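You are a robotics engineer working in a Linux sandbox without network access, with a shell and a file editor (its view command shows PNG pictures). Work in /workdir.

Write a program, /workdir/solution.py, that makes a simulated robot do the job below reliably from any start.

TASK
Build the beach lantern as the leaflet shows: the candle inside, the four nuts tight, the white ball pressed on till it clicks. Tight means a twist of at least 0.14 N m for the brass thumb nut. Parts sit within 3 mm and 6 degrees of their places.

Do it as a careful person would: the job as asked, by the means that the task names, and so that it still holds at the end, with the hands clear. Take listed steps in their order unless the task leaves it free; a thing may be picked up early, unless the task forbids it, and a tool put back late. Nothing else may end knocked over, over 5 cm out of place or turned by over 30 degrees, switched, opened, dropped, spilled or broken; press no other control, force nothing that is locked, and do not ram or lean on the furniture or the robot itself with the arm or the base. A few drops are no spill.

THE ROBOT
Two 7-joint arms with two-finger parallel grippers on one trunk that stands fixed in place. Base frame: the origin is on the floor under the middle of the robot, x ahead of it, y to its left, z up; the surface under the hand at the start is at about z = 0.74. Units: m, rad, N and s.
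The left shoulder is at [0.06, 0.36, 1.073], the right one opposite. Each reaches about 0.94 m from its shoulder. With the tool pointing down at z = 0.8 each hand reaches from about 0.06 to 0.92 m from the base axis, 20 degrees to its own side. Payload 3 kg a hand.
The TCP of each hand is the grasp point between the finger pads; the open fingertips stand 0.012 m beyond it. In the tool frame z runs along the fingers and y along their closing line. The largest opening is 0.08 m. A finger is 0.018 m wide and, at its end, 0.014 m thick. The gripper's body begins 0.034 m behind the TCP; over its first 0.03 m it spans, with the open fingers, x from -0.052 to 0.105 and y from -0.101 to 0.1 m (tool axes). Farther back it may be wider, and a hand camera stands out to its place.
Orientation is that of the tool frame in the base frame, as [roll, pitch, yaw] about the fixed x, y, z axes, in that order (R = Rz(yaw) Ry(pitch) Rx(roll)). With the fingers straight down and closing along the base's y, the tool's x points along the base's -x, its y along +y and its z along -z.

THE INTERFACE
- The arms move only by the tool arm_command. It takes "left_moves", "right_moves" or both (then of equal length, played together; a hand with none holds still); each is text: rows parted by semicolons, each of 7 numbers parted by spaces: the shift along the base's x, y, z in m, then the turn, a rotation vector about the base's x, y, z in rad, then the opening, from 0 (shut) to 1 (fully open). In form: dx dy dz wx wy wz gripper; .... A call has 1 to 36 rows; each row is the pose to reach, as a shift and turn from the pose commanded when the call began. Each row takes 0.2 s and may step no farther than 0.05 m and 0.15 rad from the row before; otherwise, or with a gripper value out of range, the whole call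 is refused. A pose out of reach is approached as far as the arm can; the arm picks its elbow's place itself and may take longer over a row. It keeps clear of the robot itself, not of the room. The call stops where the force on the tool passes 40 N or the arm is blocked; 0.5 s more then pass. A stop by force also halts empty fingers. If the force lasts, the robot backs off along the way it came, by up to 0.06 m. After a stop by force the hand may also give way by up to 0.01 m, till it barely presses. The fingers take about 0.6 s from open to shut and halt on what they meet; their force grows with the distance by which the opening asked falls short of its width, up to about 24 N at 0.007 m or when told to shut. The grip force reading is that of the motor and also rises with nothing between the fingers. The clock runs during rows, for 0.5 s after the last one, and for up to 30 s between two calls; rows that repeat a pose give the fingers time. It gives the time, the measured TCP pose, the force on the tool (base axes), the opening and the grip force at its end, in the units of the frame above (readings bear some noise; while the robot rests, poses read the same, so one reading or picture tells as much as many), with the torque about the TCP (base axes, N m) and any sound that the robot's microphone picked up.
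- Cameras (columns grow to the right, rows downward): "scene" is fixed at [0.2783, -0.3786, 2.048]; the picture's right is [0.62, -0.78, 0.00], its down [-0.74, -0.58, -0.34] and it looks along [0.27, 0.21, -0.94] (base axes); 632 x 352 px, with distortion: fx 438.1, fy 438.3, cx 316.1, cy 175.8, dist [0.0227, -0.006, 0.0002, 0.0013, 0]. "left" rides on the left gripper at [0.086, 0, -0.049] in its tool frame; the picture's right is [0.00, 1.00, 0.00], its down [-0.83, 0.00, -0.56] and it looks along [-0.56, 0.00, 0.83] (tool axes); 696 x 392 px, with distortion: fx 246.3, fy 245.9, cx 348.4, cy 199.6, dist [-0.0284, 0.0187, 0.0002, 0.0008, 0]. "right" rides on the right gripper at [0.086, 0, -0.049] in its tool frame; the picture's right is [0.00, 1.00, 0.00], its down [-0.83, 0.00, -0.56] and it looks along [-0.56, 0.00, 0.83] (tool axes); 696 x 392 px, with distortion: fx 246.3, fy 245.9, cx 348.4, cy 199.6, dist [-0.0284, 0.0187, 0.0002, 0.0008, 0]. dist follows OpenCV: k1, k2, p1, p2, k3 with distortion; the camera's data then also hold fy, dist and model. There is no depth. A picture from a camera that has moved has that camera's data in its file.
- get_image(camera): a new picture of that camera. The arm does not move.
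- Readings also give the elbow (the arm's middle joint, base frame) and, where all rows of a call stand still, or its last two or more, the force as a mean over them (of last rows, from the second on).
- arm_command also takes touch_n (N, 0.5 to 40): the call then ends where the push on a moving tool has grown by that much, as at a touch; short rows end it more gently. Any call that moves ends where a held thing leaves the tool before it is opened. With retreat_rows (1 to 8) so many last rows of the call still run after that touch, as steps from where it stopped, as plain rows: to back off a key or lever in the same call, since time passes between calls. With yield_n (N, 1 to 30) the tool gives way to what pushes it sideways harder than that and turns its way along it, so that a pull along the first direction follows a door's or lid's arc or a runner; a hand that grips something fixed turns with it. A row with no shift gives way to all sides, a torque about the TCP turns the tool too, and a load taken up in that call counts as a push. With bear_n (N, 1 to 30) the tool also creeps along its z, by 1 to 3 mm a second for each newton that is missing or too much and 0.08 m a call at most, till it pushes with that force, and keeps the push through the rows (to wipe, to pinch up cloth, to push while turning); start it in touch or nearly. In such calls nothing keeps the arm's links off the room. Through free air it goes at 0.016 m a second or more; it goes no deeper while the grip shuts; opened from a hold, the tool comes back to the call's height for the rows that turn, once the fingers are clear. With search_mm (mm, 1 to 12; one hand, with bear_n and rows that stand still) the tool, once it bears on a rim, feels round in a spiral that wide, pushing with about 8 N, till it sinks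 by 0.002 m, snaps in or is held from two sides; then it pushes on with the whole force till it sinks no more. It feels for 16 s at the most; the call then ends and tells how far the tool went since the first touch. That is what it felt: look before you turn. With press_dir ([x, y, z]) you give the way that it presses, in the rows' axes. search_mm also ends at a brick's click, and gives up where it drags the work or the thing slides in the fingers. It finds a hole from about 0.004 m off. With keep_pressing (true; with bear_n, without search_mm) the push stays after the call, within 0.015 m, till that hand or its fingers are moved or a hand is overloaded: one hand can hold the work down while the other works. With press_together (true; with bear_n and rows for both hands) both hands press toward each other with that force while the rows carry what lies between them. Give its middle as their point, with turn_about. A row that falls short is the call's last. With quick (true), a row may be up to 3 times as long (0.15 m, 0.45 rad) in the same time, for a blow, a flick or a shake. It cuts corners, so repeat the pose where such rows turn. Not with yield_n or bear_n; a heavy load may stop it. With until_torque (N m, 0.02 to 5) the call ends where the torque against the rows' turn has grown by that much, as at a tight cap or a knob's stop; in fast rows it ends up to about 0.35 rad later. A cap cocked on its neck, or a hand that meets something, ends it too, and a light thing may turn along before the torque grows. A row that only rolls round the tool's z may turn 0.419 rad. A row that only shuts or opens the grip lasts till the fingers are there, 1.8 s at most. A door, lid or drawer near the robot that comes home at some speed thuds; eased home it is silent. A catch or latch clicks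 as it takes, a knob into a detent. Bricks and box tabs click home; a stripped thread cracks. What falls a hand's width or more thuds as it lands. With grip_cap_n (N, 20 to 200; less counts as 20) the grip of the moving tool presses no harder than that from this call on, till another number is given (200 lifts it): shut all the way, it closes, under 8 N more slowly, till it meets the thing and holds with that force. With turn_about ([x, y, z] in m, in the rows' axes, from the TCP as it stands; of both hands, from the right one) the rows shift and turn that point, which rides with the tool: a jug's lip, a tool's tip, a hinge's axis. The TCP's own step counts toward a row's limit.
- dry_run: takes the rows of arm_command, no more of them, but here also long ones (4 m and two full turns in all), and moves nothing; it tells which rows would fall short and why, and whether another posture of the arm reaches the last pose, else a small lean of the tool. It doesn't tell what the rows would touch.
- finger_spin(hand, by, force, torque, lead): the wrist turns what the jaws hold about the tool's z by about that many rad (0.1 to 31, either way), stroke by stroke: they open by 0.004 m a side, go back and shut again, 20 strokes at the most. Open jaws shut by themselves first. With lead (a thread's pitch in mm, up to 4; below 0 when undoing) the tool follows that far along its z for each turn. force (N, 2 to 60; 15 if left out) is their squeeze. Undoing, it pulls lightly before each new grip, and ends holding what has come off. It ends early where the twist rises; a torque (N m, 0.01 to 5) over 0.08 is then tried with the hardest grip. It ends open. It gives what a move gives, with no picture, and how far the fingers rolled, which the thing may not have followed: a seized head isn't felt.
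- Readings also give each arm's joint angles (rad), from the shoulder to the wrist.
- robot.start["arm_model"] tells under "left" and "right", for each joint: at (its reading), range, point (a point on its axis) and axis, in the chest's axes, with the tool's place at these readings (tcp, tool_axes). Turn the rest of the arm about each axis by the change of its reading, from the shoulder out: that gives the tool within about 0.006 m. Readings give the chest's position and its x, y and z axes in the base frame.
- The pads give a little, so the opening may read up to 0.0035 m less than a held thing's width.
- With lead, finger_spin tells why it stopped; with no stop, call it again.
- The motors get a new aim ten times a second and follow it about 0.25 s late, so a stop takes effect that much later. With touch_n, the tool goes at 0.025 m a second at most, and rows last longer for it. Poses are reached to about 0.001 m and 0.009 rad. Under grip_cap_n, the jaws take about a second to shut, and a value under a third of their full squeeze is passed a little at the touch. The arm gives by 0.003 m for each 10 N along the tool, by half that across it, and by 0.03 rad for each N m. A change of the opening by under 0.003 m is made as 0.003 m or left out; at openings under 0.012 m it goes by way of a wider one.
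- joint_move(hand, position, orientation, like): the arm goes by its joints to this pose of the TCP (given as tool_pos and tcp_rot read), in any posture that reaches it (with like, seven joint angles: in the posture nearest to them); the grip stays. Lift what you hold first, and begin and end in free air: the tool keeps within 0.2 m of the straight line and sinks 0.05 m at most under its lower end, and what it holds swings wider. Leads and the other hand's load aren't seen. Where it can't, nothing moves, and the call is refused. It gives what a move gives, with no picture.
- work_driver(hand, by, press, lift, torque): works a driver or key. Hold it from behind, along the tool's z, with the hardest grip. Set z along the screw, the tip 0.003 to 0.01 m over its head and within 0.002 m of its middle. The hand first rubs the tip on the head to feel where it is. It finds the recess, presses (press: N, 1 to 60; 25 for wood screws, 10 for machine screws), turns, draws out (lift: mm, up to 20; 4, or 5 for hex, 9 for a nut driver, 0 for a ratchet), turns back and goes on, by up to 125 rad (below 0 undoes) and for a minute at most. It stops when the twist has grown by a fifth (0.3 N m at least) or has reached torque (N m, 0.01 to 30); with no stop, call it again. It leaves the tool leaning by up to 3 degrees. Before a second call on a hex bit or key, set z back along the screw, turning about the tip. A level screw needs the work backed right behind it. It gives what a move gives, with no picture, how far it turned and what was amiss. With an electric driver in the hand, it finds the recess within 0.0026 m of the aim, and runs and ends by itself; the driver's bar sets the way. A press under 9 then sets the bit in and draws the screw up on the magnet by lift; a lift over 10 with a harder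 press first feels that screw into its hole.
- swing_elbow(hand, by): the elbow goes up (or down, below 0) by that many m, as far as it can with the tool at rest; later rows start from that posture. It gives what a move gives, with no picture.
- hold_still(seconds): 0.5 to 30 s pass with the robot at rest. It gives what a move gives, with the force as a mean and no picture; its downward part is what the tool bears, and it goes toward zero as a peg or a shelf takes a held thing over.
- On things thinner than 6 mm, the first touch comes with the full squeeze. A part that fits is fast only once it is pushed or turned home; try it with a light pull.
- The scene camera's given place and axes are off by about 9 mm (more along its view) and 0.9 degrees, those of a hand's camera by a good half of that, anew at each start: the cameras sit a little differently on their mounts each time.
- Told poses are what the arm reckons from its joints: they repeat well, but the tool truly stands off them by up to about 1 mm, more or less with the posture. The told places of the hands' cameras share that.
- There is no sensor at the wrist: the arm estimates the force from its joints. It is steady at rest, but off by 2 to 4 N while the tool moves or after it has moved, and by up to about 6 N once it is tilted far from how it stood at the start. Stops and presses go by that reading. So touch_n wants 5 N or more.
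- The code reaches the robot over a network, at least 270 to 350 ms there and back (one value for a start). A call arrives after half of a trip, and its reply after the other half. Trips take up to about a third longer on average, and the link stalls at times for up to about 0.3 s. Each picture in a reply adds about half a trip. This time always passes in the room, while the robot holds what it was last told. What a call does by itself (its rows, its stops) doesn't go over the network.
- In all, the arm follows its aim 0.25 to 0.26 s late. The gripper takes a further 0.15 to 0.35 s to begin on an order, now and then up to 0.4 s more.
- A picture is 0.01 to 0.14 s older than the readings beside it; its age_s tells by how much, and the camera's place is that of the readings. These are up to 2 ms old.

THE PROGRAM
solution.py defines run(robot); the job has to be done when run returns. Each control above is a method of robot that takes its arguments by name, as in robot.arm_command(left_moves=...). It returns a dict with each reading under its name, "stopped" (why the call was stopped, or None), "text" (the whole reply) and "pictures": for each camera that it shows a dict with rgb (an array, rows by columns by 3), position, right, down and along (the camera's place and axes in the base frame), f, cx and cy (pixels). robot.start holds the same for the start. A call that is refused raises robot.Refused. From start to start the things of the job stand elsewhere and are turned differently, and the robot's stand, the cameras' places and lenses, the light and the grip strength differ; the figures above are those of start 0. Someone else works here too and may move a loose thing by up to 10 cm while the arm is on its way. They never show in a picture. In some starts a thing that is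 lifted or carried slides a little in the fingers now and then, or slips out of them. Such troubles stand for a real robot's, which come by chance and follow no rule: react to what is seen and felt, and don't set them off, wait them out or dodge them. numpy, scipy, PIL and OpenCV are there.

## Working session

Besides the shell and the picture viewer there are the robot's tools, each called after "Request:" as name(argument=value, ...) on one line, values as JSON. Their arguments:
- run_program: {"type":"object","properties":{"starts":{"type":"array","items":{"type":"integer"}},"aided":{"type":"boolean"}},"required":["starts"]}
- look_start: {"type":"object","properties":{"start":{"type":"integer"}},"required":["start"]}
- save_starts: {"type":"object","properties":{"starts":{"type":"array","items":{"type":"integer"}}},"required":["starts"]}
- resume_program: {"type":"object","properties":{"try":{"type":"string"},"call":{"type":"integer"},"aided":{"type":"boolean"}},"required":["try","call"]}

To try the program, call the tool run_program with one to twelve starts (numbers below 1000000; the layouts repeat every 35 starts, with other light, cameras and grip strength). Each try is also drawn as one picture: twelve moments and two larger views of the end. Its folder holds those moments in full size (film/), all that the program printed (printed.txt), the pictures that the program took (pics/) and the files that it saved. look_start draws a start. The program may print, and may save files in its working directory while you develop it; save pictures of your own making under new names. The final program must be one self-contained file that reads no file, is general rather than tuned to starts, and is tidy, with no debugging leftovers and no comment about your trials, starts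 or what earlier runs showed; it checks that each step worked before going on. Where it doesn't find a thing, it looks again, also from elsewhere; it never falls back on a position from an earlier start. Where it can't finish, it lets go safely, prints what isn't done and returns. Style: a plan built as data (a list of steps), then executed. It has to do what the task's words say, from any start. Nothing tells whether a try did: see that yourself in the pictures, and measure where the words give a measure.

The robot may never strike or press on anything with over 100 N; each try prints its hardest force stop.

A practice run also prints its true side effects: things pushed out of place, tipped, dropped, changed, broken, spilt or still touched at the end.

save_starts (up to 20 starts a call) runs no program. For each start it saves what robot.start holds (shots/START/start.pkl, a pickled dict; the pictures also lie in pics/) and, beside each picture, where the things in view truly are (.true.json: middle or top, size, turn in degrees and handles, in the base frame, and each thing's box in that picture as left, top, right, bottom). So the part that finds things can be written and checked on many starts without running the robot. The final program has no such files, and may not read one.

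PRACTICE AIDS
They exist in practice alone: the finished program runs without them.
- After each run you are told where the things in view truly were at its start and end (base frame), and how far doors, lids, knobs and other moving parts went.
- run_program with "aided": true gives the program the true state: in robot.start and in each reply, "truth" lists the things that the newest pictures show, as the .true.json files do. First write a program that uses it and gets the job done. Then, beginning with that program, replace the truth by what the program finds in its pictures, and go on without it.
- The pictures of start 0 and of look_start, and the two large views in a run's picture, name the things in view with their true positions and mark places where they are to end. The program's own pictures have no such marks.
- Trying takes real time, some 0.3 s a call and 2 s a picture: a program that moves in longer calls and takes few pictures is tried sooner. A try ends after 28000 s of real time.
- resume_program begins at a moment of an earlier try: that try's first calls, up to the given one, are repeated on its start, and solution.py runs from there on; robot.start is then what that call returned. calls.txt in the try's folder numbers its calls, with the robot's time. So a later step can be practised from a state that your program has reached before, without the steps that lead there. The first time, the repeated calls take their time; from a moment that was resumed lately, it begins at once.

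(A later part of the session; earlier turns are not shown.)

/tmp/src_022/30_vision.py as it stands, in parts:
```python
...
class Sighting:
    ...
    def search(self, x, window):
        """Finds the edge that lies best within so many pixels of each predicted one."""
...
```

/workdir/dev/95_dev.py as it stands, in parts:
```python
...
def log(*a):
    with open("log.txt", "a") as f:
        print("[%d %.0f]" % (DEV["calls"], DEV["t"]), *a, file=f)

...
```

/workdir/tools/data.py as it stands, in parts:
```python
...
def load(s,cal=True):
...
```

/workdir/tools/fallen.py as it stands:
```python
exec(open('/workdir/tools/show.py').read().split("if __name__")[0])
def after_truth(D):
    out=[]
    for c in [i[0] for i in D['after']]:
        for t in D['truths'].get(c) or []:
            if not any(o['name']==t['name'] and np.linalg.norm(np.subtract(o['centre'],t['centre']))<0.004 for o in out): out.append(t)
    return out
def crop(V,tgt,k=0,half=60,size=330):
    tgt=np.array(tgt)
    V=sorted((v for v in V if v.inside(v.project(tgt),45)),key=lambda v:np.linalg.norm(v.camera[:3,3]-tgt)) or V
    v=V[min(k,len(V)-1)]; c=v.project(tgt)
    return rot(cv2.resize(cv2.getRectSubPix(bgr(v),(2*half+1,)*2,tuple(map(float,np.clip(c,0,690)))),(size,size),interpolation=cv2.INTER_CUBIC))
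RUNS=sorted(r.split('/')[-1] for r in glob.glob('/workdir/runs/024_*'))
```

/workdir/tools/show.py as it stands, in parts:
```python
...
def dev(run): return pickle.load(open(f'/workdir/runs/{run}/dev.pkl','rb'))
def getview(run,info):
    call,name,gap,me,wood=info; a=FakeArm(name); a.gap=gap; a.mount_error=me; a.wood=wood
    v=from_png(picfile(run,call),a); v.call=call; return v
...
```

```bash
cd /workdir; grep -v "^ \|^robot_link" runs/025_start11/log.txt | tail -22 | cut -c1-260; echo; tail -12 runs/025_start27/log.txt | cut -c1-260; cat tools/tr.py; python3 - <<'EOF'
import pickle,numpy as np
np.set_printoptions(precision=2,suppress=True,linewidth=200)
from scipy.spatial.transform import Rotation
for s,a,b in ((0,66,70),(21,94,99),(7,64,72),(5,64,72)):
    D=pickle.load(open(f'/workdir/runs/025_start{s}/dev.pkl','rb')); print(s)
    for r in D['trace']:
        if a<=r[0]<=b: print(' ',r[0],r[1][0],np.array(r[3]),'z',Rotation.from_euler('xyz',r[4]).as_matrix()[:,2],'elbow',np.array(r[5]),'q',np.array(r[6]))
EOF
grep -n "leant\|blocked" runs/025_*/log.txt | cut -c1-220
```

```text
[93 231] RIGHTING post left cost 3.0 lean 1.57>0.00 | 418.9,53.2,753.8 z 0,0,-1 bend 0.23 roll 0.00 turn 0.93 | 380,120,828 z 0,1,0 bend 1.95 roll 0.64 turn 0.51
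[97 243] f2 post 491.5,7.6,745 y150.6 d2.3 sh 0.88 133
[99 247] f3 post 489.2,9.3,746.8 y139.2 d2.8 sh 0.82 250
[130 317] FOUND base:653,-50 rame:704,-245 post:557,247 post:565,147 post:561,197 post:380,122 pane:707,145 pane:709,296 pane:708,196 pane:709,245 hood:731,-460 ndle:529,-103 cup:441,-245 nut:527,32 nut:657,53 nut:873,-356 nut:603,-265 ball:796,-359
[130 317] TRUE post [([0.38, 0.121, 0.792], 180), ([0.566, 0.146, 0.802], 0), ([0.561, 0.196, 0.802], 0), ([0.557, 0.246, 0.802], 0)]
[130 317] STEP 3 hood
[130 317] STEP 4 nut
[142 357] found nut 603.1,-265.2,739.9 lean 0.00 sh 0.84
[142 357] RIGHTING nut right cost 25.9 lean 3.14>1.90 | 607.7,-264.5,756.4 z -0.4,-0.1,-0.9 bend 1.02 roll 0.01 turn 2.34 | 600,-360,758.9 z -0.7,0,-0.7 bend 1.58 roll 0.00 turn -0.79
[145 367] f4 nut 603.8,-265,752.3 y-0.0 d0.7 sh 0.87 34
[147 371] f5 nut 603.4,-265.2,751.9 y-0.0 d0.4 sh 0.77 66
[152 389] R   600.2,-360.1,759 F 2.1,-3.4,0.1 gap 0.0179 TOUCH 
[180 449] FOUND base:653,-50 rame:704,-245 post:566,147 post:557,246 post:562,197 post:380,122 pane:707,146 pane:709,246 pane:709,297 pane:708,197 hood:731,-459 ndle:529,-103 cup:440,-245 nut:527,32 nut:658,53 nut:873,-356 nut/1.61:601,-358 ball:796,-359
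[180 449] TRUE nut [([0.658, 0.053, 0.746], 0), ([0.527, 0.032, 0.746], 0), ([0.595, -0.358, 0.749], 90)]
[192 487] found nut 601.5,-358.5,748.3 lean 1.61 sh 0.78
[192 487] RIGHTING nut right cost 8.7 lean 1.61>0.70 | 595.5,-358.5,753.8 z 0,0,-1 bend 0.34 roll 0.00 turn -0.79 | 540,-380,764.4 z -0.8,0,-0.6 bend 1.55 roll 0.02 turn -0.77
[194 493] f6 nut 601.2,-357.8,749.4 y-178.5 d0.8 sh 0.82 31
[196 497] f7 nut 600.8,-358.2,749.3 y178.8 d0.6 sh 0.81 60
[226 566] FOUND base:653,-50 rame:704,-245 post:556,246 post:566,146 post:561,196 post:379,122 pane:707,148 pane:708,195 pane:709,294 pane:709,247 hood:731,-459 ndle:529,-103 cup:441,-245 nut:527,32 nut:549,-379 nut:873,-356 nut:658,53 ball:796,-359
[226 566] TRUE nut []
[226 566] STEP 5 take the hands away
[227 578] END 237 MB

[147 366] f5 nut 657.4,-210.9,751.9 y0.0 d0.2 sh 0.74 62
[152 385] R   439.5,-219.8,759.4 F 2.1,-0.2,-0.4 gap 0.0179 TOUCH 
[180 443] FOUND base:710,-37 rame:789,-237 post:643,171 post:643,221 post:642,271 post:397,244 pane:784,102 pane:778,201 pane:781,152 pane:775,251 hood:807,-385 ndle:567,-288 cup:499,-90 nut:542,60 nut:524,-370 nut:891,233 nut/1.48:441,-219 ball:893,-411
[180 443] TRUE nut [([0.542, 0.06, 0.746], 0), ([0.434, -0.219, 0.749], 90), ([0.89, 0.232, 0.746], 0)]
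[194 486] found nut 440.9,-218.8,748.2 lean 1.61 sh 0.75
[194 486] RIGHTING nut right cost 8.8 lean 1.61>0.70 | 434.9,-219,753.8 z 0,0,-1 bend 0.09 roll 0.00 turn -1.11 | 400,-180,764.7 z -0.7,-0.4,-0.6 bend 1.35 roll 0.02 turn -0.77
[196 493] f6 nut 440.3,-218.5,749.1 y-173.2 d0.6 sh 0.76 28
[198 496] f7 nut 439.4,-218.7,749.9 y-176.9 d1.0 sh 0.78 58
[230 567] FOUND base:710,-37 rame:789,-237 post:642,271 post:643,171 post:642,220 post:397,244 pane:778,201 pane:781,151 pane:775,252 pane:784,102 hood:807,-385 ndle:567,-288 cup:499,-90 nut:524,-370 nut:542,60 nut:891,233 nut:403,-177 ball:893,-411
[230 567] TRUE nut []
[230 567] STEP 5 take the hands away
[231 581] END 238 MB
import pickle,sys,numpy as np
from scipy.spatial.transform import Rotation as R
np.set_printoptions(precision=2,suppress=True,linewidth=200)
D=pickle.load(open(f'/workdir/runs/{sys.argv[1]}/dev.pkl','rb'))
a,b=int(sys.argv[2]),int(sys.argv[3]); hand=sys.argv[4] if len(sys.argv)>4 else 'right'
for c,h,name,p,rot,el,j,F,gap in D['trace']:
    if a<=c<=b and h==hand:
        M=R.from_euler('xyz',rot).as_matrix()
        print(c,name[:5],np.array(p),'yaw %.2f'%np.arctan2(-M[0,1],M[1,1]),'z',M[:,2],'el',np.array(el),'j',np.array(j))
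0
  67 r [ 0.63 -0.44  0.78] z [-0.64 -0.17 -0.75] elbow [ 0.36 -0.38  1.19] q [-0.04  0.93 -0.03  1.39 -0.19  1.51 -0.25]
  68 r [ 0.64 -0.44  0.78] z [-0.64 -0.17 -0.75] elbow [ 0.36 -0.38  1.19] q [-0.04  0.93 -0.03  1.38 -0.19  1.51 -0.25]
  69 r [ 0.63 -0.43  0.82] z [-0.11  0.16 -0.98] elbow [ 0.27 -0.48  1.29] q [-0.69  0.6   0.54  2.02 -0.24  0.75 -2.24]
  70 r [ 0.63 -0.43  0.97] z [-0.11  0.16 -0.98] elbow [ 0.21 -0.44  1.35] q [-0.79  0.32  0.66  1.99 -0.06  1.03 -2.32]
21
  94 r [ 0.77 -0.21  0.78] z [ 0.23  0.27 -0.93] elbow [ 0.35 -0.34  1.21] q [ 0.02  0.87  0.2   1.66  0.26  0.35 -0.98]
  96 r [ 0.77 -0.21  0.76] z [ 0.25  0.28 -0.93] elbow [ 0.36 -0.34  1.2 ] q [ 0.01  0.92  0.22  1.64  0.26  0.3  -1.01]
  97 r [ 0.77 -0.21  0.76] z [ 0.25  0.28 -0.93] elbow [ 0.36 -0.34  1.2 ] q [ 0.01  0.92  0.22  1.64  0.26  0.3  -1.01]
  98 r [ 0.27 -0.22  0.83] z [ 0. -0. -1.] elbow [-0.13 -0.18  1.27] q [-0.43 -0.91  1.56  3.03  1.48  0.91 -1.33]
  99 r [ 0.27 -0.22  0.85] z [-0.  0. -1.] elbow [-0.2  -0.16  1.12] q [-0.4  -1.4   1.62  3.03  1.59  1.4  -1.32]
7
  64 r [ 0.55 -0.44  0.8 ] z [-0.47 -0.47 -0.75] elbow [ 0.3  -0.36  1.29] q [ 0.02  0.59 -0.02  1.99 -0.53  1.17 -0.43]
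  66 r [ 0.55 -0.44  0.78] z [-0.47 -0.46 -0.75] elbow [ 0.31 -0.36  1.28] q [ 0.01  0.63 -0.02  1.97 -0.52  1.15 -0.42]
  67 r [ 0.55 -0.44  0.78] z [-0.47 -0.46 -0.75] elbow [ 0.31 -0.36  1.28] q [ 0.01  0.63 -0.02  1.97 -0.52  1.15 -0.42]
  68 r [ 0.59 -0.38  0.82] z [ 0.1   0.02 -0.99] elbow [ 0.25 -0.42  1.33] q [-0.42  0.42  0.34  2.33 -0.34  0.33 -1.71]
  69 r [ 0.59 -0.38  0.96] z [ 0.1   0.02 -0.99] elbow [ 0.16 -0.37  1.38] q [-0.55  0.07  0.51  2.32 -0.02  0.66 -1.93]
  70 r [ 0.38 -0.38  1.05] z [-0.  0. -1.] elbow [-0.06 -0.22  1.34] q [-0.61 -0.81  0.52  2.76  0.41  1.16 -0.41]
  71 l [0.41 0.01 1.05] z [ 0.01 -0.   -1.  ] elbow [0.07 0.31 1.4 ] q [ 0.14 -0.17  0.63  2.29  0.12  0.99  0.94]
5
  64 r [ 0.92 -0.38  0.78] z [ 0.57 -0.33 -0.75] elbow [ 0.39 -0.36  1.09] q [ 0.01  1.27 -0.04  0.96 -0.87  0.4  -1.89]
  65 r [ 0.92 -0.38  0.78] z [ 0.58 -0.33 -0.75] elbow [ 0.39 -0.36  1.09] q [ 0.01  1.27 -0.04  0.96 -0.87  0.39 -1.88]
  66 r [ 0.69 -0.26  0.86] z [ 0.2   0.2  -0.96] elbow [ 0.29 -0.43  1.29] q [-0.51  0.61  0.63  2.05 -0.38  0.4  -2.14]
  67 r [ 0.69 -0.26  0.86] z [ 0.2   0.2  -0.96] elbow [ 0.29 -0.43  1.29] q [-0.51  0.6   0.64  2.06 -0.38  0.39 -2.14]
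  68 r [ 0.69 -0.26  0.96] z [ 0.2   0.2  -0.96] elbow [ 0.24 -0.42  1.34] q [-0.67  0.41  0.83  2.05 -0.21  0.58 -2.23]
  69 r [ 0.38 -0.38  1.05] z [-0.  0. -1.] elbow [-0.06 -0.2   1.33] q [-0.7  -0.85  0.6   2.75  0.47  1.19 -0.48]
  70 l [0.41 0.01 1.05] z [ 0. -0. -1.] elbow [0.07 0.31 1.4 ] q [ 0.2  -0.16  0.57  2.29  0.11  0.99  0.95]
  72 l [0.71 0.01 1.05] z [ 0.  0. -1.] elbow [0.3  0.27 1.27] q [ 0.24  0.69  0.4   1.16 -0.26  1.34  0.86]
runs/025_start0/log.txt:9:[69 164] R  {} 626.2,-432.6,818.8 F 0.4,0.8,-2.5 gap 0.0365 stopped in row 21 (right hand): the arm was blocked (forearm on something outside); the commanded pose is now the measured one {'the r
runs/025_start0/log.txt:11:[70 167] R  {} 625.6,-433.9,965.7 F -0.2,0.3,-3.7 gap 0.0365  {'the right forearm leant on something, up to 19 N': ''}
runs/025_start5/log.txt:9:[66 165] R  {} 688,-261.4,857.3 F 0.7,-1.2,-0.1 gap 0.0368 stopped in row 14 (right hand): the arm was blocked (forearm on something outside); the commanded pose is now the measured one {'the ri
runs/025_start5/log.txt:11:[67 166] R  {} 686.2,-260.7,859.6 F 0,-0.6,0 gap 0.0368 stopped in row 2 (right hand): the arm was blocked; the commanded pose is now the measured one {'the right forearm leant on something, up
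runs/025_start5/log.txt:12:[68 168] R  {} 686.1,-260.4,964.6 F -0.4,-1.2,-1.1 gap 0.0368  {'the right forearm leant on something, up to 17 N': ''}
runs/025_start7/log.txt:9:[68 168] R  {} 593.2,-379.4,817 F 0.3,-0.7,1.8 gap 0.037 stopped in row 16 (right hand): the arm was blocked (forearm on something outside); the commanded pose is now the measured one {'the righ
runs/025_start7/log.txt:11:[88 214] R  {} 741.7,-294.5,1050.5 F -0.1,-0.4,1.1 gap 0.037 stopped in row 9 (right hand): the arm was blocked (forearm on something outside); the commanded pose is now the measured one {'the 
```

View /workdir/runs/025_start11/film.png

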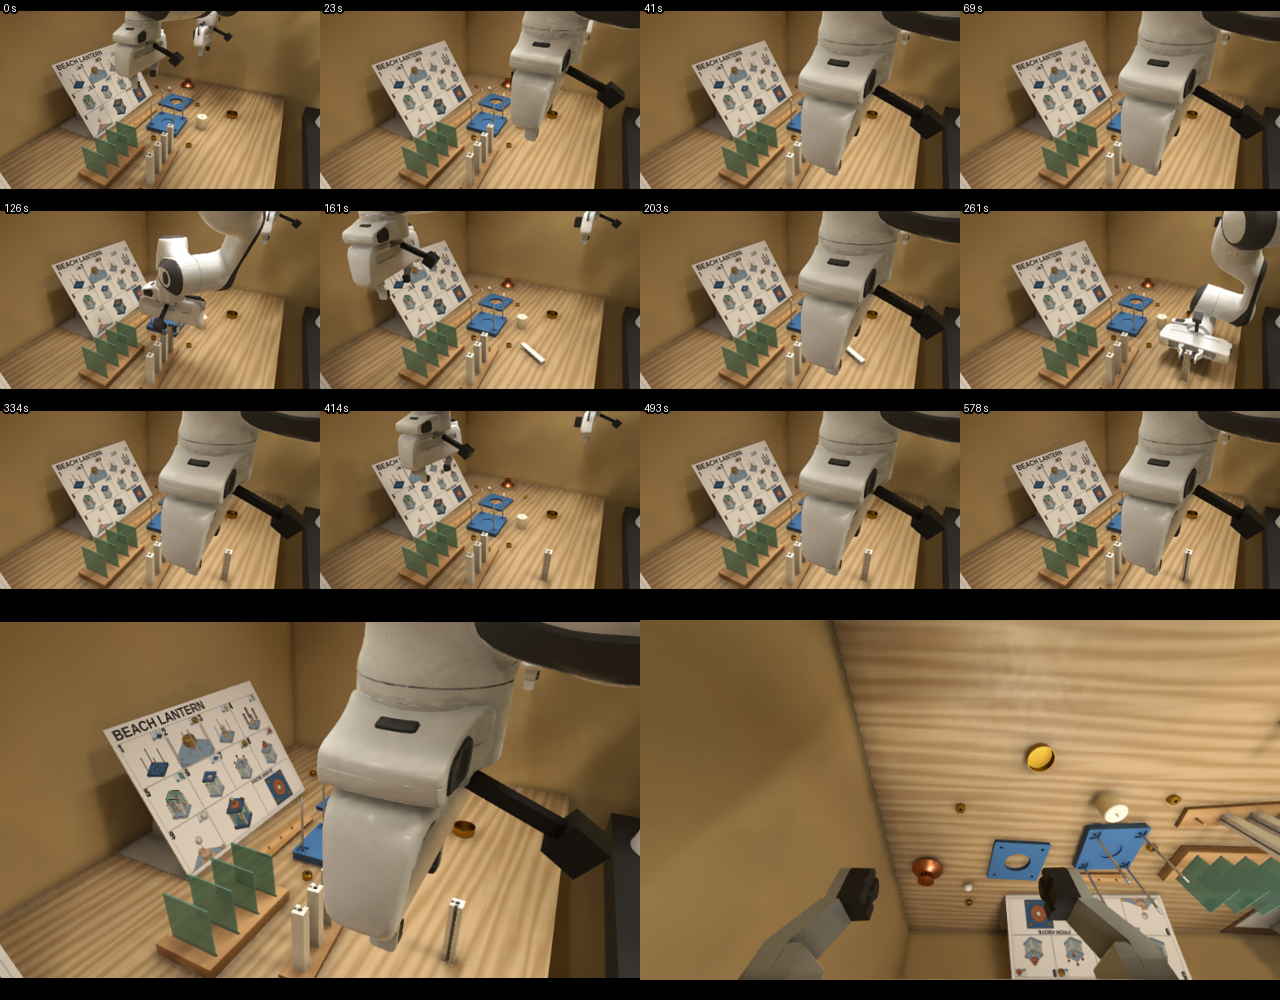

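```bash
cd /workdir; python3 - <<'EOF'
import glob,re,pickle,numpy as np
np.set_printoptions(precision=3,suppress=True)
for f in sorted(glob.glob('/workdir/runs/*/log.txt')):
    L=open(f).read().split('\n'); step=''
    for i,l in enumerate(L):
        if 'STEP' in l: step=l.split('STEP')[1]
        if 'left the tool' in l or 'not in the fingers' in l:
            c=int(l[1:].split()[0]); 
            try: T=[r for r in pickle.load(open(f.replace('log.txt','dev.pkl'),'rb'))['trace'] if r[0]<=c]
            except Exception: T=[]
            h=T[-1][1] if T else None; T=[r for r in T if r[1]==h]
            k=len(T)-2
            while k>0 and abs(T[k-1][8]-T[k][8])<0.004: k-=1
            print(f.split('/')[-2],step,'|',re.search(r'row \d+|not in',l).group(0),'from',np.array(T[k][3]) if T else '','by',np.array(T[-1][3])-T[k][3] if T else '','calls',len(T)-1-k)
EOF
ls runs | sed 's/_start.*//' | sort | uniq -c | tr '\n' ' '; for r in 014 016 017 018 019 020 021 022; do for d in runs/${r}_*; do [ -f $d/log.txt ] && echo -n "$(basename $d):$(grep -c STEP $d/log.txt) "; done; done
```

```text
010_start3  10 slide pane 3 into its grooves | row 4 from  by  calls 1
018_start64  11 slide pane 4 into its grooves | row 12 from [0.73  0.029 0.84 ] by [-0.282 -0.082  0.222] calls 195
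020_start53  6 slide post 3 over its rod | row 5 from [0.67  0.265 0.848] by [0.    0.001 0.039] calls 1
020_start53  21 set the hood into the frame | row 12 from [ 0.91  -0.376  0.782] by [-0.262  0.233  0.178] calls 2
022_start47  5 slide post 2 over its rod | row 8 from [0.647 0.152 0.847] by [-0.    -0.     0.112] calls 1
022_start61  5 slide post 2 over its rod | row 6 from [0.632 0.14  0.849] by [-0.106 -0.035  0.16 ] calls 2
022_start62  16 screw nut 4 on | row 10 from [0.536 0.18  0.755] by [-0.   -0.    0.17] calls 1
022_start67  8 slide pane 1 into its grooves | row 6 from [0.837 0.218 0.835] by [0.    0.    0.081] calls 1
022_start99  7 slide post 4 over its rod | row 5 from [0.509 0.105 0.848] by [-0.001  0.     0.035] calls 1
024_start11  1 drops | row 8 from [ 0.603 -0.264  0.756] by [-0.    0.    0.12] calls 1
024_start19  1 drops | row 6 from [0.557 0.179 0.848] by [0.    0.001 0.072] calls 1
024_start21  1 drops | row 11 from [ 0.561 -0.399  0.781] by [-0.     0.     0.183] calls 1
024_start21  1 drops | row 9 from [ 0.691 -0.232  0.758] by [-0.001  0.     0.165] calls 1
025_start21  1 upset | row 4 from [0.59  0.124 0.848] by [0.001 0.001 0.025] calls 1
      1 002       1 004       1 005       1 006       6 007      12 008       4 009       4 010       4 011       1 012       1 013       1 014       9 015       9 016       1 017       3 018       1 019      12 020      12 022       8 023      12 024      12 025 014_start30:1 016_start20:1 016_start23:1 016_start24:1 016_start26:1 016_start28:1 016_start29:4 016_start31:1 016_start33:1 016_start34:1 018_start35:26 018_start40:23 018_start64:22 020_start44:1 020_start47:1 020_start53:28 020_start56:1 020_start58:26 020_start60:1 020_start61:1 020_start66:1 020_start67:1 020_start70:1 020_start75:1 020_start99:6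 022_start44:27 022_start47:15 022_start56:26 022_start60:25 022_start61:15 022_start62:28 022_start66:26 022_start67:27 022_start70:26 022_start71:26 022_start75:26 022_start99:27 
```

```bash
cd /workdir; cat > /tmp/t3.py <<'EOF'
exec(open('/workdir/tools/fallen.py').read())
ims=[]
for run in RUNS:
    D=dev(run); V=[getview(run,i) for i in D['after']]; T=[t for t in after_truth(D) if 'pane' in t['name']]
    t=max(T,key=lambda t:t['tilt']); print(run,len(T),t['centre'],t['tilt'],t['yaw'],[l.split('DROPPED')[1].strip()[:40] for l in open(f'/workdir/runs/{run}/log.txt') if 'DROPPED pane' in l])
    ims.append(crop(V,t['centre'] if t['tilt']>3 else (0.66,0.12,0.75),1,half=105,size=350))
cv2.imwrite('/workdir/view/a.png',np.vstack([np.hstack(ims[k:k+4]) for k in (0,4,8)]))
EOF
python3 /tmp/t3.py
```

```text
024_start0 4 [0.73, 0.158, 0.81] 15 -3.0 ["pane 690.4,133.7,1008 'thud'"]Traceback (most recent call last):
  File "/tmp/t3.py", line 5, in <module>
    t=max(T,key=lambda t:t['tilt']); print(run,len(T),t['centre'],t['tilt'],t['yaw'],[l.split('DROPPED')[1].strip()[:40] for l in open(f'/workdir/runs/{run}/log.txt') if 'DROPPED pane' in l])
ValueError: max() iterable argument is empty
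```

View /workdir/view/a.png

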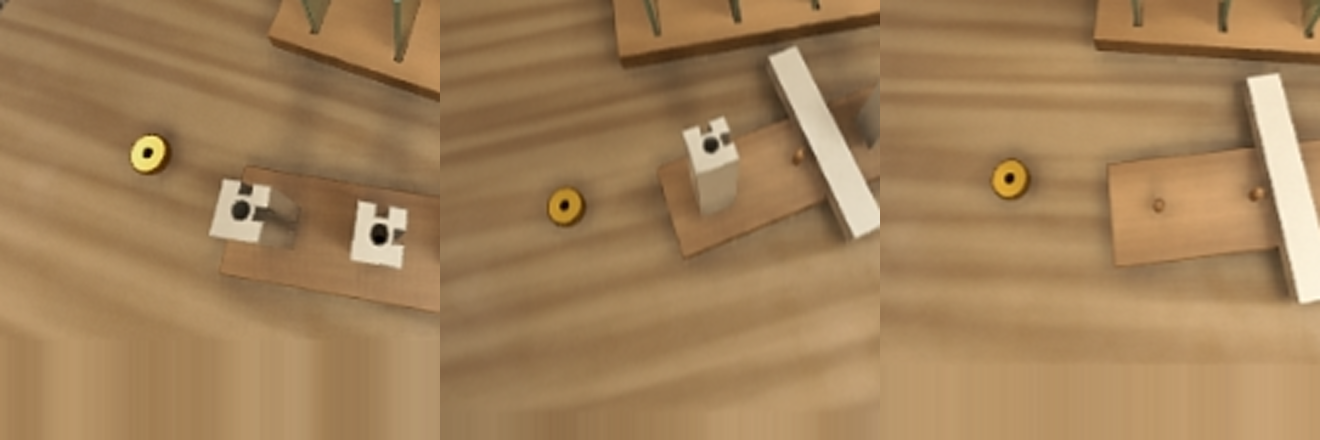

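```bash
cd /workdir; ls; wc -l src/*.py; cat src/00_head.py src/10_geometry.py src/20_shapes.py src/25_parts.py
```

```text
dev
exp
pics
runs
shots
solution.py
src
start0
tools
view
   20 src/00_head.py
   75 src/10_geometry.py
  118 src/20_shapes.py
  213 src/25_parts.py
  195 src/30_vision.py
  246 src/35_search.py
  201 src/40_arm.py
  150 src/50_scene.py
  194 src/55_planning.py
  429 src/60_steps.py
   61 src/90_run.py
 1902 total
"""Builds the beach lantern: cup, candle, posts, panes, top frame, nuts, hood and ball.

The hand cameras find the parts by colour and then fit each part's edges to the picture.
The same fit calibrates the cameras and measures how a part sits in the fingers.
"""
import contextlib
import itertools
from dataclasses import dataclass, replace
from functools import cached_property

import cv2
import numpy as np
from scipy import ndimage
from scipy.spatial import ConvexHull, cKDTree
from scipy.spatial.transform import Rotation


class Trouble(Exception):
    """Something did not go as it should; the step may be tried again."""


# ---------------------------------------------------------------------------------------------
# Poses (4 x 4 matrices; lengths in m, angles in rad)
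# ---------------------------------------------------------------------------------------------

UP = np.array([0.0, 0.0, 1.0])
QUARTER = np.pi / 2
FINGERS_DOWN = np.diag([-1.0, 1.0, -1.0])
inverse = np.linalg.inv


def turn(vector):
    return Rotation.from_rotvec(vector).as_matrix()


def turn_vector(matrix):
    return Rotation.from_matrix(matrix).as_rotvec()


def pose(position=(0, 0, 0), rotation=None):
    result = np.eye(4)
    result[:3, 3] = position
    if rotation is not None:
        result[:3, :3] = rotation
    return result


def upright(x, y, z, yaw=0.0):
    return pose((x, y, z), turn(yaw * UP))


def twist(six):
    return pose(six[:3], turn(six[3:]))


def shifted(frame, shift):
    return pose(frame[:3, 3] + shift, frame[:3, :3])


def carry(frame, points):
    return np.asarray(points) @ frame[:3, :3].T + frame[:3, 3]


def yaw_of(frame):
    return np.arctan2(frame[1, 0], frame[0, 0])


def level(frame):
    return upright(*frame[:3, 3], yaw_of(frame))


def lean_of(frame):
    return np.arccos(np.clip(frame[2, 2], -1, 1))


def wrapped(angle, period=2 * np.pi):
    return (angle + period / 2) % period - period / 2


def unit(vectors):
    return vectors / (np.linalg.norm(vectors, axis=-1, keepdims=True) + 1e-12)


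def dot(a, b):
    return (a * b).sum(axis=-1)


def heading(angle):
    return np.array([np.cos(angle), np.sin(angle), 0.0])


def apart(a, b):
    """Level distance between two poses."""
    return np.linalg.norm(a[:2, 3] - b[:2, 3])


# ---------------------------------------------------------------------------------------------
# Shapes
# ---------------------------------------------------------------------------------------------

class Solid:
    """A convex body, given by its corners."""

    def __init__(self, corners):
        self.corners = np.asarray(corners, float)
        self.hull = ConvexHull(self.corners)
        self.planes = np.unique(self.hull.equations.round(7), axis=0)

    def distance(self, points):
        """Distance of the points from the body; it comes out short beside an edge."""
        return (points @ self.planes[:, :3].T + self.planes[:, 3]).max(axis=1)

    def hides(self, eye, points, margin):
        """Which points the body, grown by the margin, hides from the eye."""
        start = self.planes[:, :3] @ eye + self.planes[:, 3] - margin
        slope = (points - eye) @ self.planes[:, :3].T
        crossing = -start / np.where(np.abs(slope) < 1e-12, 1e-12, slope)
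        enters = np.where(slope < 0, crossing, 0.0).max(axis=1)
        leaves = np.where(slope >= 0, crossing, 1.0).min(axis=1)
        return enters < np.minimum(leaves, 1.0)

    @cached_property
    def wire(self):
        """Points along the edges, for clearance checks."""
        return np.array([sample[0] for sample in self.edges(0.005)] + list(self.corners))

    def edges(self, spacing, least=1):
        """Samples along the edges, each a point, a tangent and the two faces' normals."""
        normals = self.hull.equations[:, :3]
        samples = []
        for face, others in enumerate(self.hull.neighbors):
            for k, other in enumerate(others):
                if other > face and normals[face] @ normals[other] < 0.9999:
                    a, b = self.corners[np.delete(self.hull.simplices[face], k)]
                    faces = sorted((normals[face], normals[other]), key=lambda n: (-round(n[2], 3), abs(n[1])))
                    samples += edge_samples(a, b, *faces, spacing, least)
        return samples


def edge_samples(a, b, face, other_face, spacing, least=1):
    count = max(least, int(round(np.linalg.norm(b - a) / spacing)))
    return [(a + (b - a) * (k + 1) / (count + 1), unit(b - a), face, other_face) for k in range(count)]


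def box(xs, ys, zs):
    return Solid(list(itertools.product(xs, ys, zs)))


def slab(half_x, half_y, bottom, top):
    return box((-half_x, half_x), (-half_y, half_y), (bottom, top))


def mirrored(*corners):
    """A body with these corners on all four sides of its z axis."""
    return Solid([(x * sx, y * sy, z) for x, y, z in corners for sx, sy in CORNERS])


def circle(radius, z, centre=(0, 0), sides=32):
    angles = np.arange(sides) * 2 * np.pi / sides
    return np.c_[centre[0] + radius * np.cos(angles), centre[1] + radius * np.sin(angles),
                 np.full(sides, z)]


def square(half, z, centre=(0, 0)):
    return np.array([(centre[0] + half * x, centre[1] + half * y, z) for x, y in CORNERS])


def turned(*profile, centre=(0, 0), sides=32):
    """A convex body of revolution through the (radius, height) pairs."""
    return Solid(np.vstack([circle(radius, z, centre, sides) for radius, z in profile]))


def opening(loop, spacing):
    """Edge samples of a hole in a top face; its loop runs anticlockwise."""
    samples = []
    for a, b in zip(loop, np.roll(loop, -1, axis=0)):
        samples += edge_samples(a, b, UP, unit(np.cross(UP, b - a)), spacing)
    return samples


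class Shape:
    """What a thing looks like: its solids, the edges to fit, and the colour lost across them.

    Without a tone, any change of colour counts as an edge.
    """

    def __init__(self, solids, holes=(), tone=None, spacing=0.003, keep=None, least=1):
        self.solids = solids
        self.tone = tone
        self.wire = np.vstack([solid.wire for solid in solids])
        self.height = self.wire[:, 2].max()
        samples = [s for solid in solids for s in solid.edges(spacing, least)]
        samples = [s for s in samples if keep is None or keep(s[0])]
        samples += [s for loop in holes for s in opening(loop, spacing)]
        self.point, self.tangent, self.face, self.other_face = np.array(samples).swapaxes(0, 1)
        self.sharp = dot(self.face, self.other_face) < 0.6

    def outline(self, eye):
        """The edges that the eye sees: points, tangents and directions off the nearer face."""
        sight = unit(eye - self.point)
        facing, other_facing = dot(self.face, sight), dot(self.other_face, sight)
        crease = self.sharp & (np.minimum(facing, other_facing) > (0.12 if self.tone is None else 0)) & (facing > 0.12)
        rim = (facing * other_facing <= 0) & ~(self.sharp & (np.maximum(facing, other_facing) < 0.05))
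        for solid in self.solids:
            hidden = solid.hides(eye, self.point, -0.0004)
            crease, rim = crease & ~hidden, rim & ~hidden
        seen = np.where((facing > 0)[:, None], self.face, self.other_face)
        beyond = np.where((facing > 0)[:, None], self.other_face, self.face)
        outward = unit(beyond - seen * dot(seen, beyond)[:, None])
        outward = np.where(rim[:, None], unit(self.face + self.other_face), outward)
        use = crease | rim
        return self.point[use], self.tangent[use], outward[use]



# ---------------------------------------------------------------------------------------------
# The hand and the parts (a part's frame has its origin in the middle of its underside)
# ---------------------------------------------------------------------------------------------

TABLE = 0.74
FULL_OPENING = 0.08
FINGER_TIP = 0.012
CORNERS = ((1, 1), (-1, 1), (-1, -1), (1, -1))
EDGE_FLOOR = 0.02
FIXED = 1e-6
ASKEW = (0.002, 0.1, 0.1)       # doubt about the height and the leans of a part that doesn't stand straight

MOUNT = pose((0.086, 0, -0.048), turn((0, -0.5978, 0)) @ turn(QUARTER * UP))
HAND = [mirrored((0.024, 0.04, -0.034), (0.02, 0.102, -0.034), (0.033, 0.04, -0.1), (0.025, 0.102, -0.1)),
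        box((-0.053, 0), (-0.017, 0.017), (-0.085, -0.038)),
        Solid([(x, y, z) for y in (-0.022, 0.022)
               for x, z in ((0.02, -0.1), (0.02, -0.08), (0.088, -0.041), (0.108, -0.062), (0.093, -0.081))]),
        mirrored((0.044, 0.025, -0.108), (0.029, 0.092, -0.11), (0.046, 0.03, -0.15), (0.029, 0.092, -0.14)),
        turned((0.05, -0.15), (0.06, -0.18), (0.06, -0.3), sides=8)]
# The wrist's frame has z back along the forearm, and y along the hinge toward the robot's middle.
WRIST = [turned((0.062, 0), (0.062, 0.15), sides=12),
         Solid(turned((0.06, -0.062), (0.06, 0.135), sides=12).corners[:, (0, 2, 1)])]


def finger_solids(gap, margin=0.0):
    profile = ((0, 0.012), (0.014, 0.012), (0.026, -0.034), (0.006, -0.034), (0, -0.012))
    return [Solid([(x * (0.009 + margin), side * (gap / 2 + y), z) for x in (-1, 1) for y, z in profile])
            for side in (1, -1)]


def stance(position, yaw=0.0, tilt=0.0):
    """A tool pose. At yaw 0 the camera is on the robot's side; tilt swings the fingers from it."""
    return pose(position, turn(yaw * UP) @ turn((0, -tilt, 0)) @ FINGERS_DOWN)


def untilted(tool):
    return stance(tool[:3, 3], np.arctan2(-tool[0, 1], tool[1, 1]))


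@dataclass(eq=False)
class Kind:
    """A kind of part: how it looks, how it is searched for and how it is held."""

    name: str
    shape: Shape
    tint: str                   # its colour
    marks: list                 # the outline, and any holes, that it shows from all sides
    turns: int = 0              # how many ways round it looks alike; 0 if it is round
    rest: float = 0.0           # how high above the table it stands at first
    count: int = 1
    width: float = 0.0          # between the pads
    spare: float = 0.008        # room left at each pad when the fingers go round it
    grips: list = ()            # tool poses in its frame
    play: tuple = (0.0005, FIXED, FIXED, FIXED)     # doubt about its height, leans and turn at rest
    sway: float = 0.02          # how far it may swing between the pads
    windows: tuple = (6, 4, 3, 2, 1.5)              # pixels within which its edges are sought, round by round
    proof: float = 0.45         # the share of its edges that have to show for it to count as found
    crown: Shape = None         # what shows of it from afar, if the rest is hidden
    falls: tuple = ()           # the leans at which it comes to rest when it topples
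    waist: float = 0.0          # the height at which it is gripped then
    steady: float = 0.0         # the lean from which it surely drops back onto its foot

    @property
    def opening(self):
        return min(self.width + 2 * self.spare, FULL_OPENING)


@dataclass(eq=False)
class Part:
    kind: Kind
    place: np.ndarray

    @property
    def stands(self):
        return self.place[2, 2] > 0.975

    @property
    def settled(self):
        """Its pose, less any slight lean."""
        return level(self.place) if self.place[2, 2] > 0.996 else self.place

    @property
    def play(self):
        return self.kind.play if self.place[2, 2] > 0.996 else (*ASKEW, self.kind.play[3])

    @property
    def middle(self):
        return carry(self.place, self.kind.shape.height / 2 * UP)

    def bodies(self, frame=np.eye(4)):
        return [(solid, frame @ self.place) for solid in self.kind.shape.solids]


def ways_round(kind, place):
    """The poses in which a part fills a place equally well."""
    count = kind.turns or 24
    return [place @ upright(0, 0, 0, 2 * np.pi * k / count) for k in range(count)]


def overturned(kind, place):
    """The pose in which a part fills the same place end for end."""
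    return place @ pose(kind.shape.height * UP, turn((np.pi, 0, 0)))


def leaning(kind, spot, yaw, lean):
    """The pose of a part that rests on the table with its middle over the spot and its top toward the yaw."""
    return resting(kind, upright(*spot[:2, 3], 0, yaw) @ twist((0, 0, 0, 0, lean, 0)) @ pose(-kind.shape.height / 2 * UP))


def resting(kind, place):
    """The pose, raised or lowered till the part touches the table."""
    return shifted(place, (TABLE - carry(place, kind.shape.wire)[:, 2].min()) * UP)


RODS = [(0.047 * x, 0.047 * y) for x, y in CORNERS]
BLUE, GREEN = np.array([-0.2, 0, 1.0]), np.array([-1.0, 1.2, -0.2])
BASE_TOP, ROD_TOP = 0.02, 0.137
NUT_GRIP = 0.0155
TILTS = (0, 0.15, 0.3, 0.42, 0.53, -0.15, -0.3, -0.45, -0.6, -0.72)


def straight_rim(top):
    """Keeps a plate's upper edges, less the rounded corners; shadows blur the lower ones."""
    return lambda p: abs(p[2] - top) < 1e-6 and min(abs(p[:2])) < 0.056 < max(abs(p[:2]))


def lowest_grip(tilt):
    """The height of the tool at which a corner of a finger just clears the table."""
    return 0.0018 + FINGER_TIP * np.cos(tilt) + 0.009 * abs(np.sin(tilt))


def round_grips(height=0.0):
    return [stance(max(height, lowest_grip(tilt)) * UP, yaw, tilt)
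            for yaw in np.arange(24) * np.pi / 12 for tilt in TILTS]


def cramped_grips(kind):
    """More grips for a round part, also off its middle, for places where the hand has little room."""
    height = min(grip[2, 3] for grip in kind.grips)
    return [stance(max(height, lowest_grip(tilt)) * UP + off * heading(yaw), yaw, tilt)
            for yaw in np.arange(48) * np.pi / 24 for tilt in TILTS for off in (-0.005, 0, 0.005)
            if off * tilt <= 0]


BASE = Kind(
    "base",
    Shape([slab(0.063, 0.063, 0, BASE_TOP)]
          + [turned((0.0028, BASE_TOP), (0.0028, ROD_TOP), centre=rod, sides=6) for rod in RODS],
          [circle(0.0243, BASE_TOP)], BLUE, 0.004, straight_rim(BASE_TOP)),
    "blue", [square(0.063, BASE_TOP)], turns=4, width=0.005, spare=0.012, play=(0.0005, 0.002, 0.002, 0.1),
    grips=[stance((*rod, 0.113), np.arctan2(rod[1], rod[0]) + side * QUARTER) for rod in RODS for side in (1, -1)])
ROD = Kind(
    "rod", Shape([turned((0.0024, 0.1), (0.0024, ROD_TOP - 0.001), (0.0016, ROD_TOP), sides=12)],
                 spacing=0.002, keep=lambda p: p[2] > 0.101), "pale", [])
CUP = Kind(
    "cup", Shape([turned((0.0226, 0), (0.0226, 0.0176))]),
    "brass", [circle(0.022, 0.012)], width=0.046, grips=round_grips(0.017))
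CANDLE = Kind(
    "candle", Shape([turned((0.0198, 0), (0.0198, 0.0505), (0.0185, 0.052))]),
    "pale", [circle(0.0195, 0.052)], width=0.04, grips=round_grips(0.042))
POST_TOP = [square(0.009, 0.104), circle(0.0032, 0.104, sides=10),
            square(0.002, 0.104, (0.007, 0)), square(0.002, 0.104, (0, 0.007))]
POST = Kind(
    "post", Shape([slab(0.009, 0.009, 0, 0.104)], POST_TOP[1:2], spacing=0.002,
                  keep=lambda p: max(p[:2]) < 0.008 or min(abs(p[:2])) > 0.0028),
    "pale", [circle(0.01, 0.104)], turns=1, rest=0.01, count=4, width=0.018, spare=0.006,
    play=(0.0005, 0.004, 0.004, 0.05), windows=(2.5, 2, 1.5), proof=0.6,
    grips=[stance((0, 0, 0.0985), k * QUARTER) for k in range(4)], waist=0.088)
PANE = Kind(
    "pane", Shape([slab(0.041, 0.0015, 0, 0.099)], tone=GREEN, spacing=0.005, least=5),
    "green", [square(1, 0.096) * (0.041, 0.0015, 1)], turns=2, rest=0.006, count=4, width=0.003,
    play=(0.0005, 0.04, 0.005, 0.1), sway=0.04, proof=0.5,
    crown=Shape([slab(0.041, 0.0015, 0, 0.099)], tone=GREEN, spacing=0.005, least=5, keep=lambda p: p[2] > 0.07),
    grips=[stance((x, 0, z), yaw, tilt) for x in (0, -0.022, 0.022) for z in (0.09, 0.094) for yaw in (0, np.pi)
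           for tilt in (0, 0.1, 0.2, -0.1, -0.2)])
FRAME = Kind(
    "top frame",
    Shape([slab(0.063, 0.063, 0, 0.01)], [circle(0.03, 0.01)] + [circle(0.0032, 0.01, rod, 8) for rod in RODS],
          BLUE, 0.004, straight_rim(0.01)),
    "blue", [square(0.063, 0.01), circle(0.03, 0.01)], turns=4, width=0.034, spare=0.006,
    play=(0.0005, 0.002, 0.002, 0.1),
    grips=[stance(0.046 * heading(k * QUARTER) + lowest_grip(tilt) * UP, (k + side) * QUARTER, tilt)
           for k in range(4) for side in (1, -1) for tilt in (0, 0.15, 0.3, -0.15, -0.3)])
NUT = Kind(
    "nut", Shape([turned((0.009, 0), (0.009, 0.011), (0.008, 0.012), sides=20)], [circle(0.0025, 0.012, sides=10)]),
    "brass", [circle(0.009, 0.009)], count=4, width=0.018, spare=0.006, grips=round_grips(NUT_GRIP),
    falls=(0.55, QUARTER), waist=0.006, steady=0.7)
HOOD = Kind(
    "hood",
    Shape([turned((0.029, 0), (0.029, 0.007)), turned((0.038, 0.007), (0.038, 0.008), (0.0145, 0.0235)),
           turned((0.0145, 0.0235), (0.0145, 0.0405)), turned((0.019, 0.0405), (0.019, 0.0415), (0.003, 0.0456)),
           turned((0.0027, 0.0456), (0.0027, 0.0525), (0.0008, 0.056), sides=12)]),
    "copper", [circle(0.038, 0.012)], width=0.038, grips=round_grips(0.041),
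    falls=(0.25,), proof=0.6, waist=0.041, steady=0.6)
BALL = Kind(
    "ball",
    Shape([turned(*[(0.011 * np.cos(a), 0.0105 + 0.011 * np.sin(a)) for a in np.linspace(-1.2, 1.4, 10)], sides=20)]),
    "pale", [circle(0.011, 0.011)], width=0.022, spare=0.006, sway=FIXED, grips=round_grips())
STRIP = Kind(
    "strip", Shape([slab(0.018, 0.085, 0, 0.008)], spacing=0.004, keep=lambda p: p[2] > 0.007),
    "beech", [square(1, 0.008) * (0.018, 0.085, 1)], turns=2)
LEAFLET = Kind(
    "leaflet",
    Shape([Solid([(x, y, z) for y in (-0.209, 0.209) for x, z in ((0, 0), (0.156, 0.3), (0.2, 0))])],
          tone=BLUE, spacing=0.01, keep=lambda p: p[0] < 0.14 and p[2] > 1.9 * p[0] - 0.001),
    "pale", [square(1, 0) * (0.02, 0.209, 1) + (0.02, 0, 0)], turns=1)

# How a part that has slipped from the fingers may be found instead.
LYING_POST = replace(POST, marks=[square(1, 0.018) * (0.052, 0.009, 1)], turns=2, rest=0.003, proof=0.68)
LYING_HOOD = replace(HOOD, marks=[circle(0.032, 0.028)], falls=(2.08, 2.47), proof=0.45)
OTHERWISE = {POST: (replace(POST, rest=0), LYING_POST), HOOD: (LYING_HOOD,)}
```

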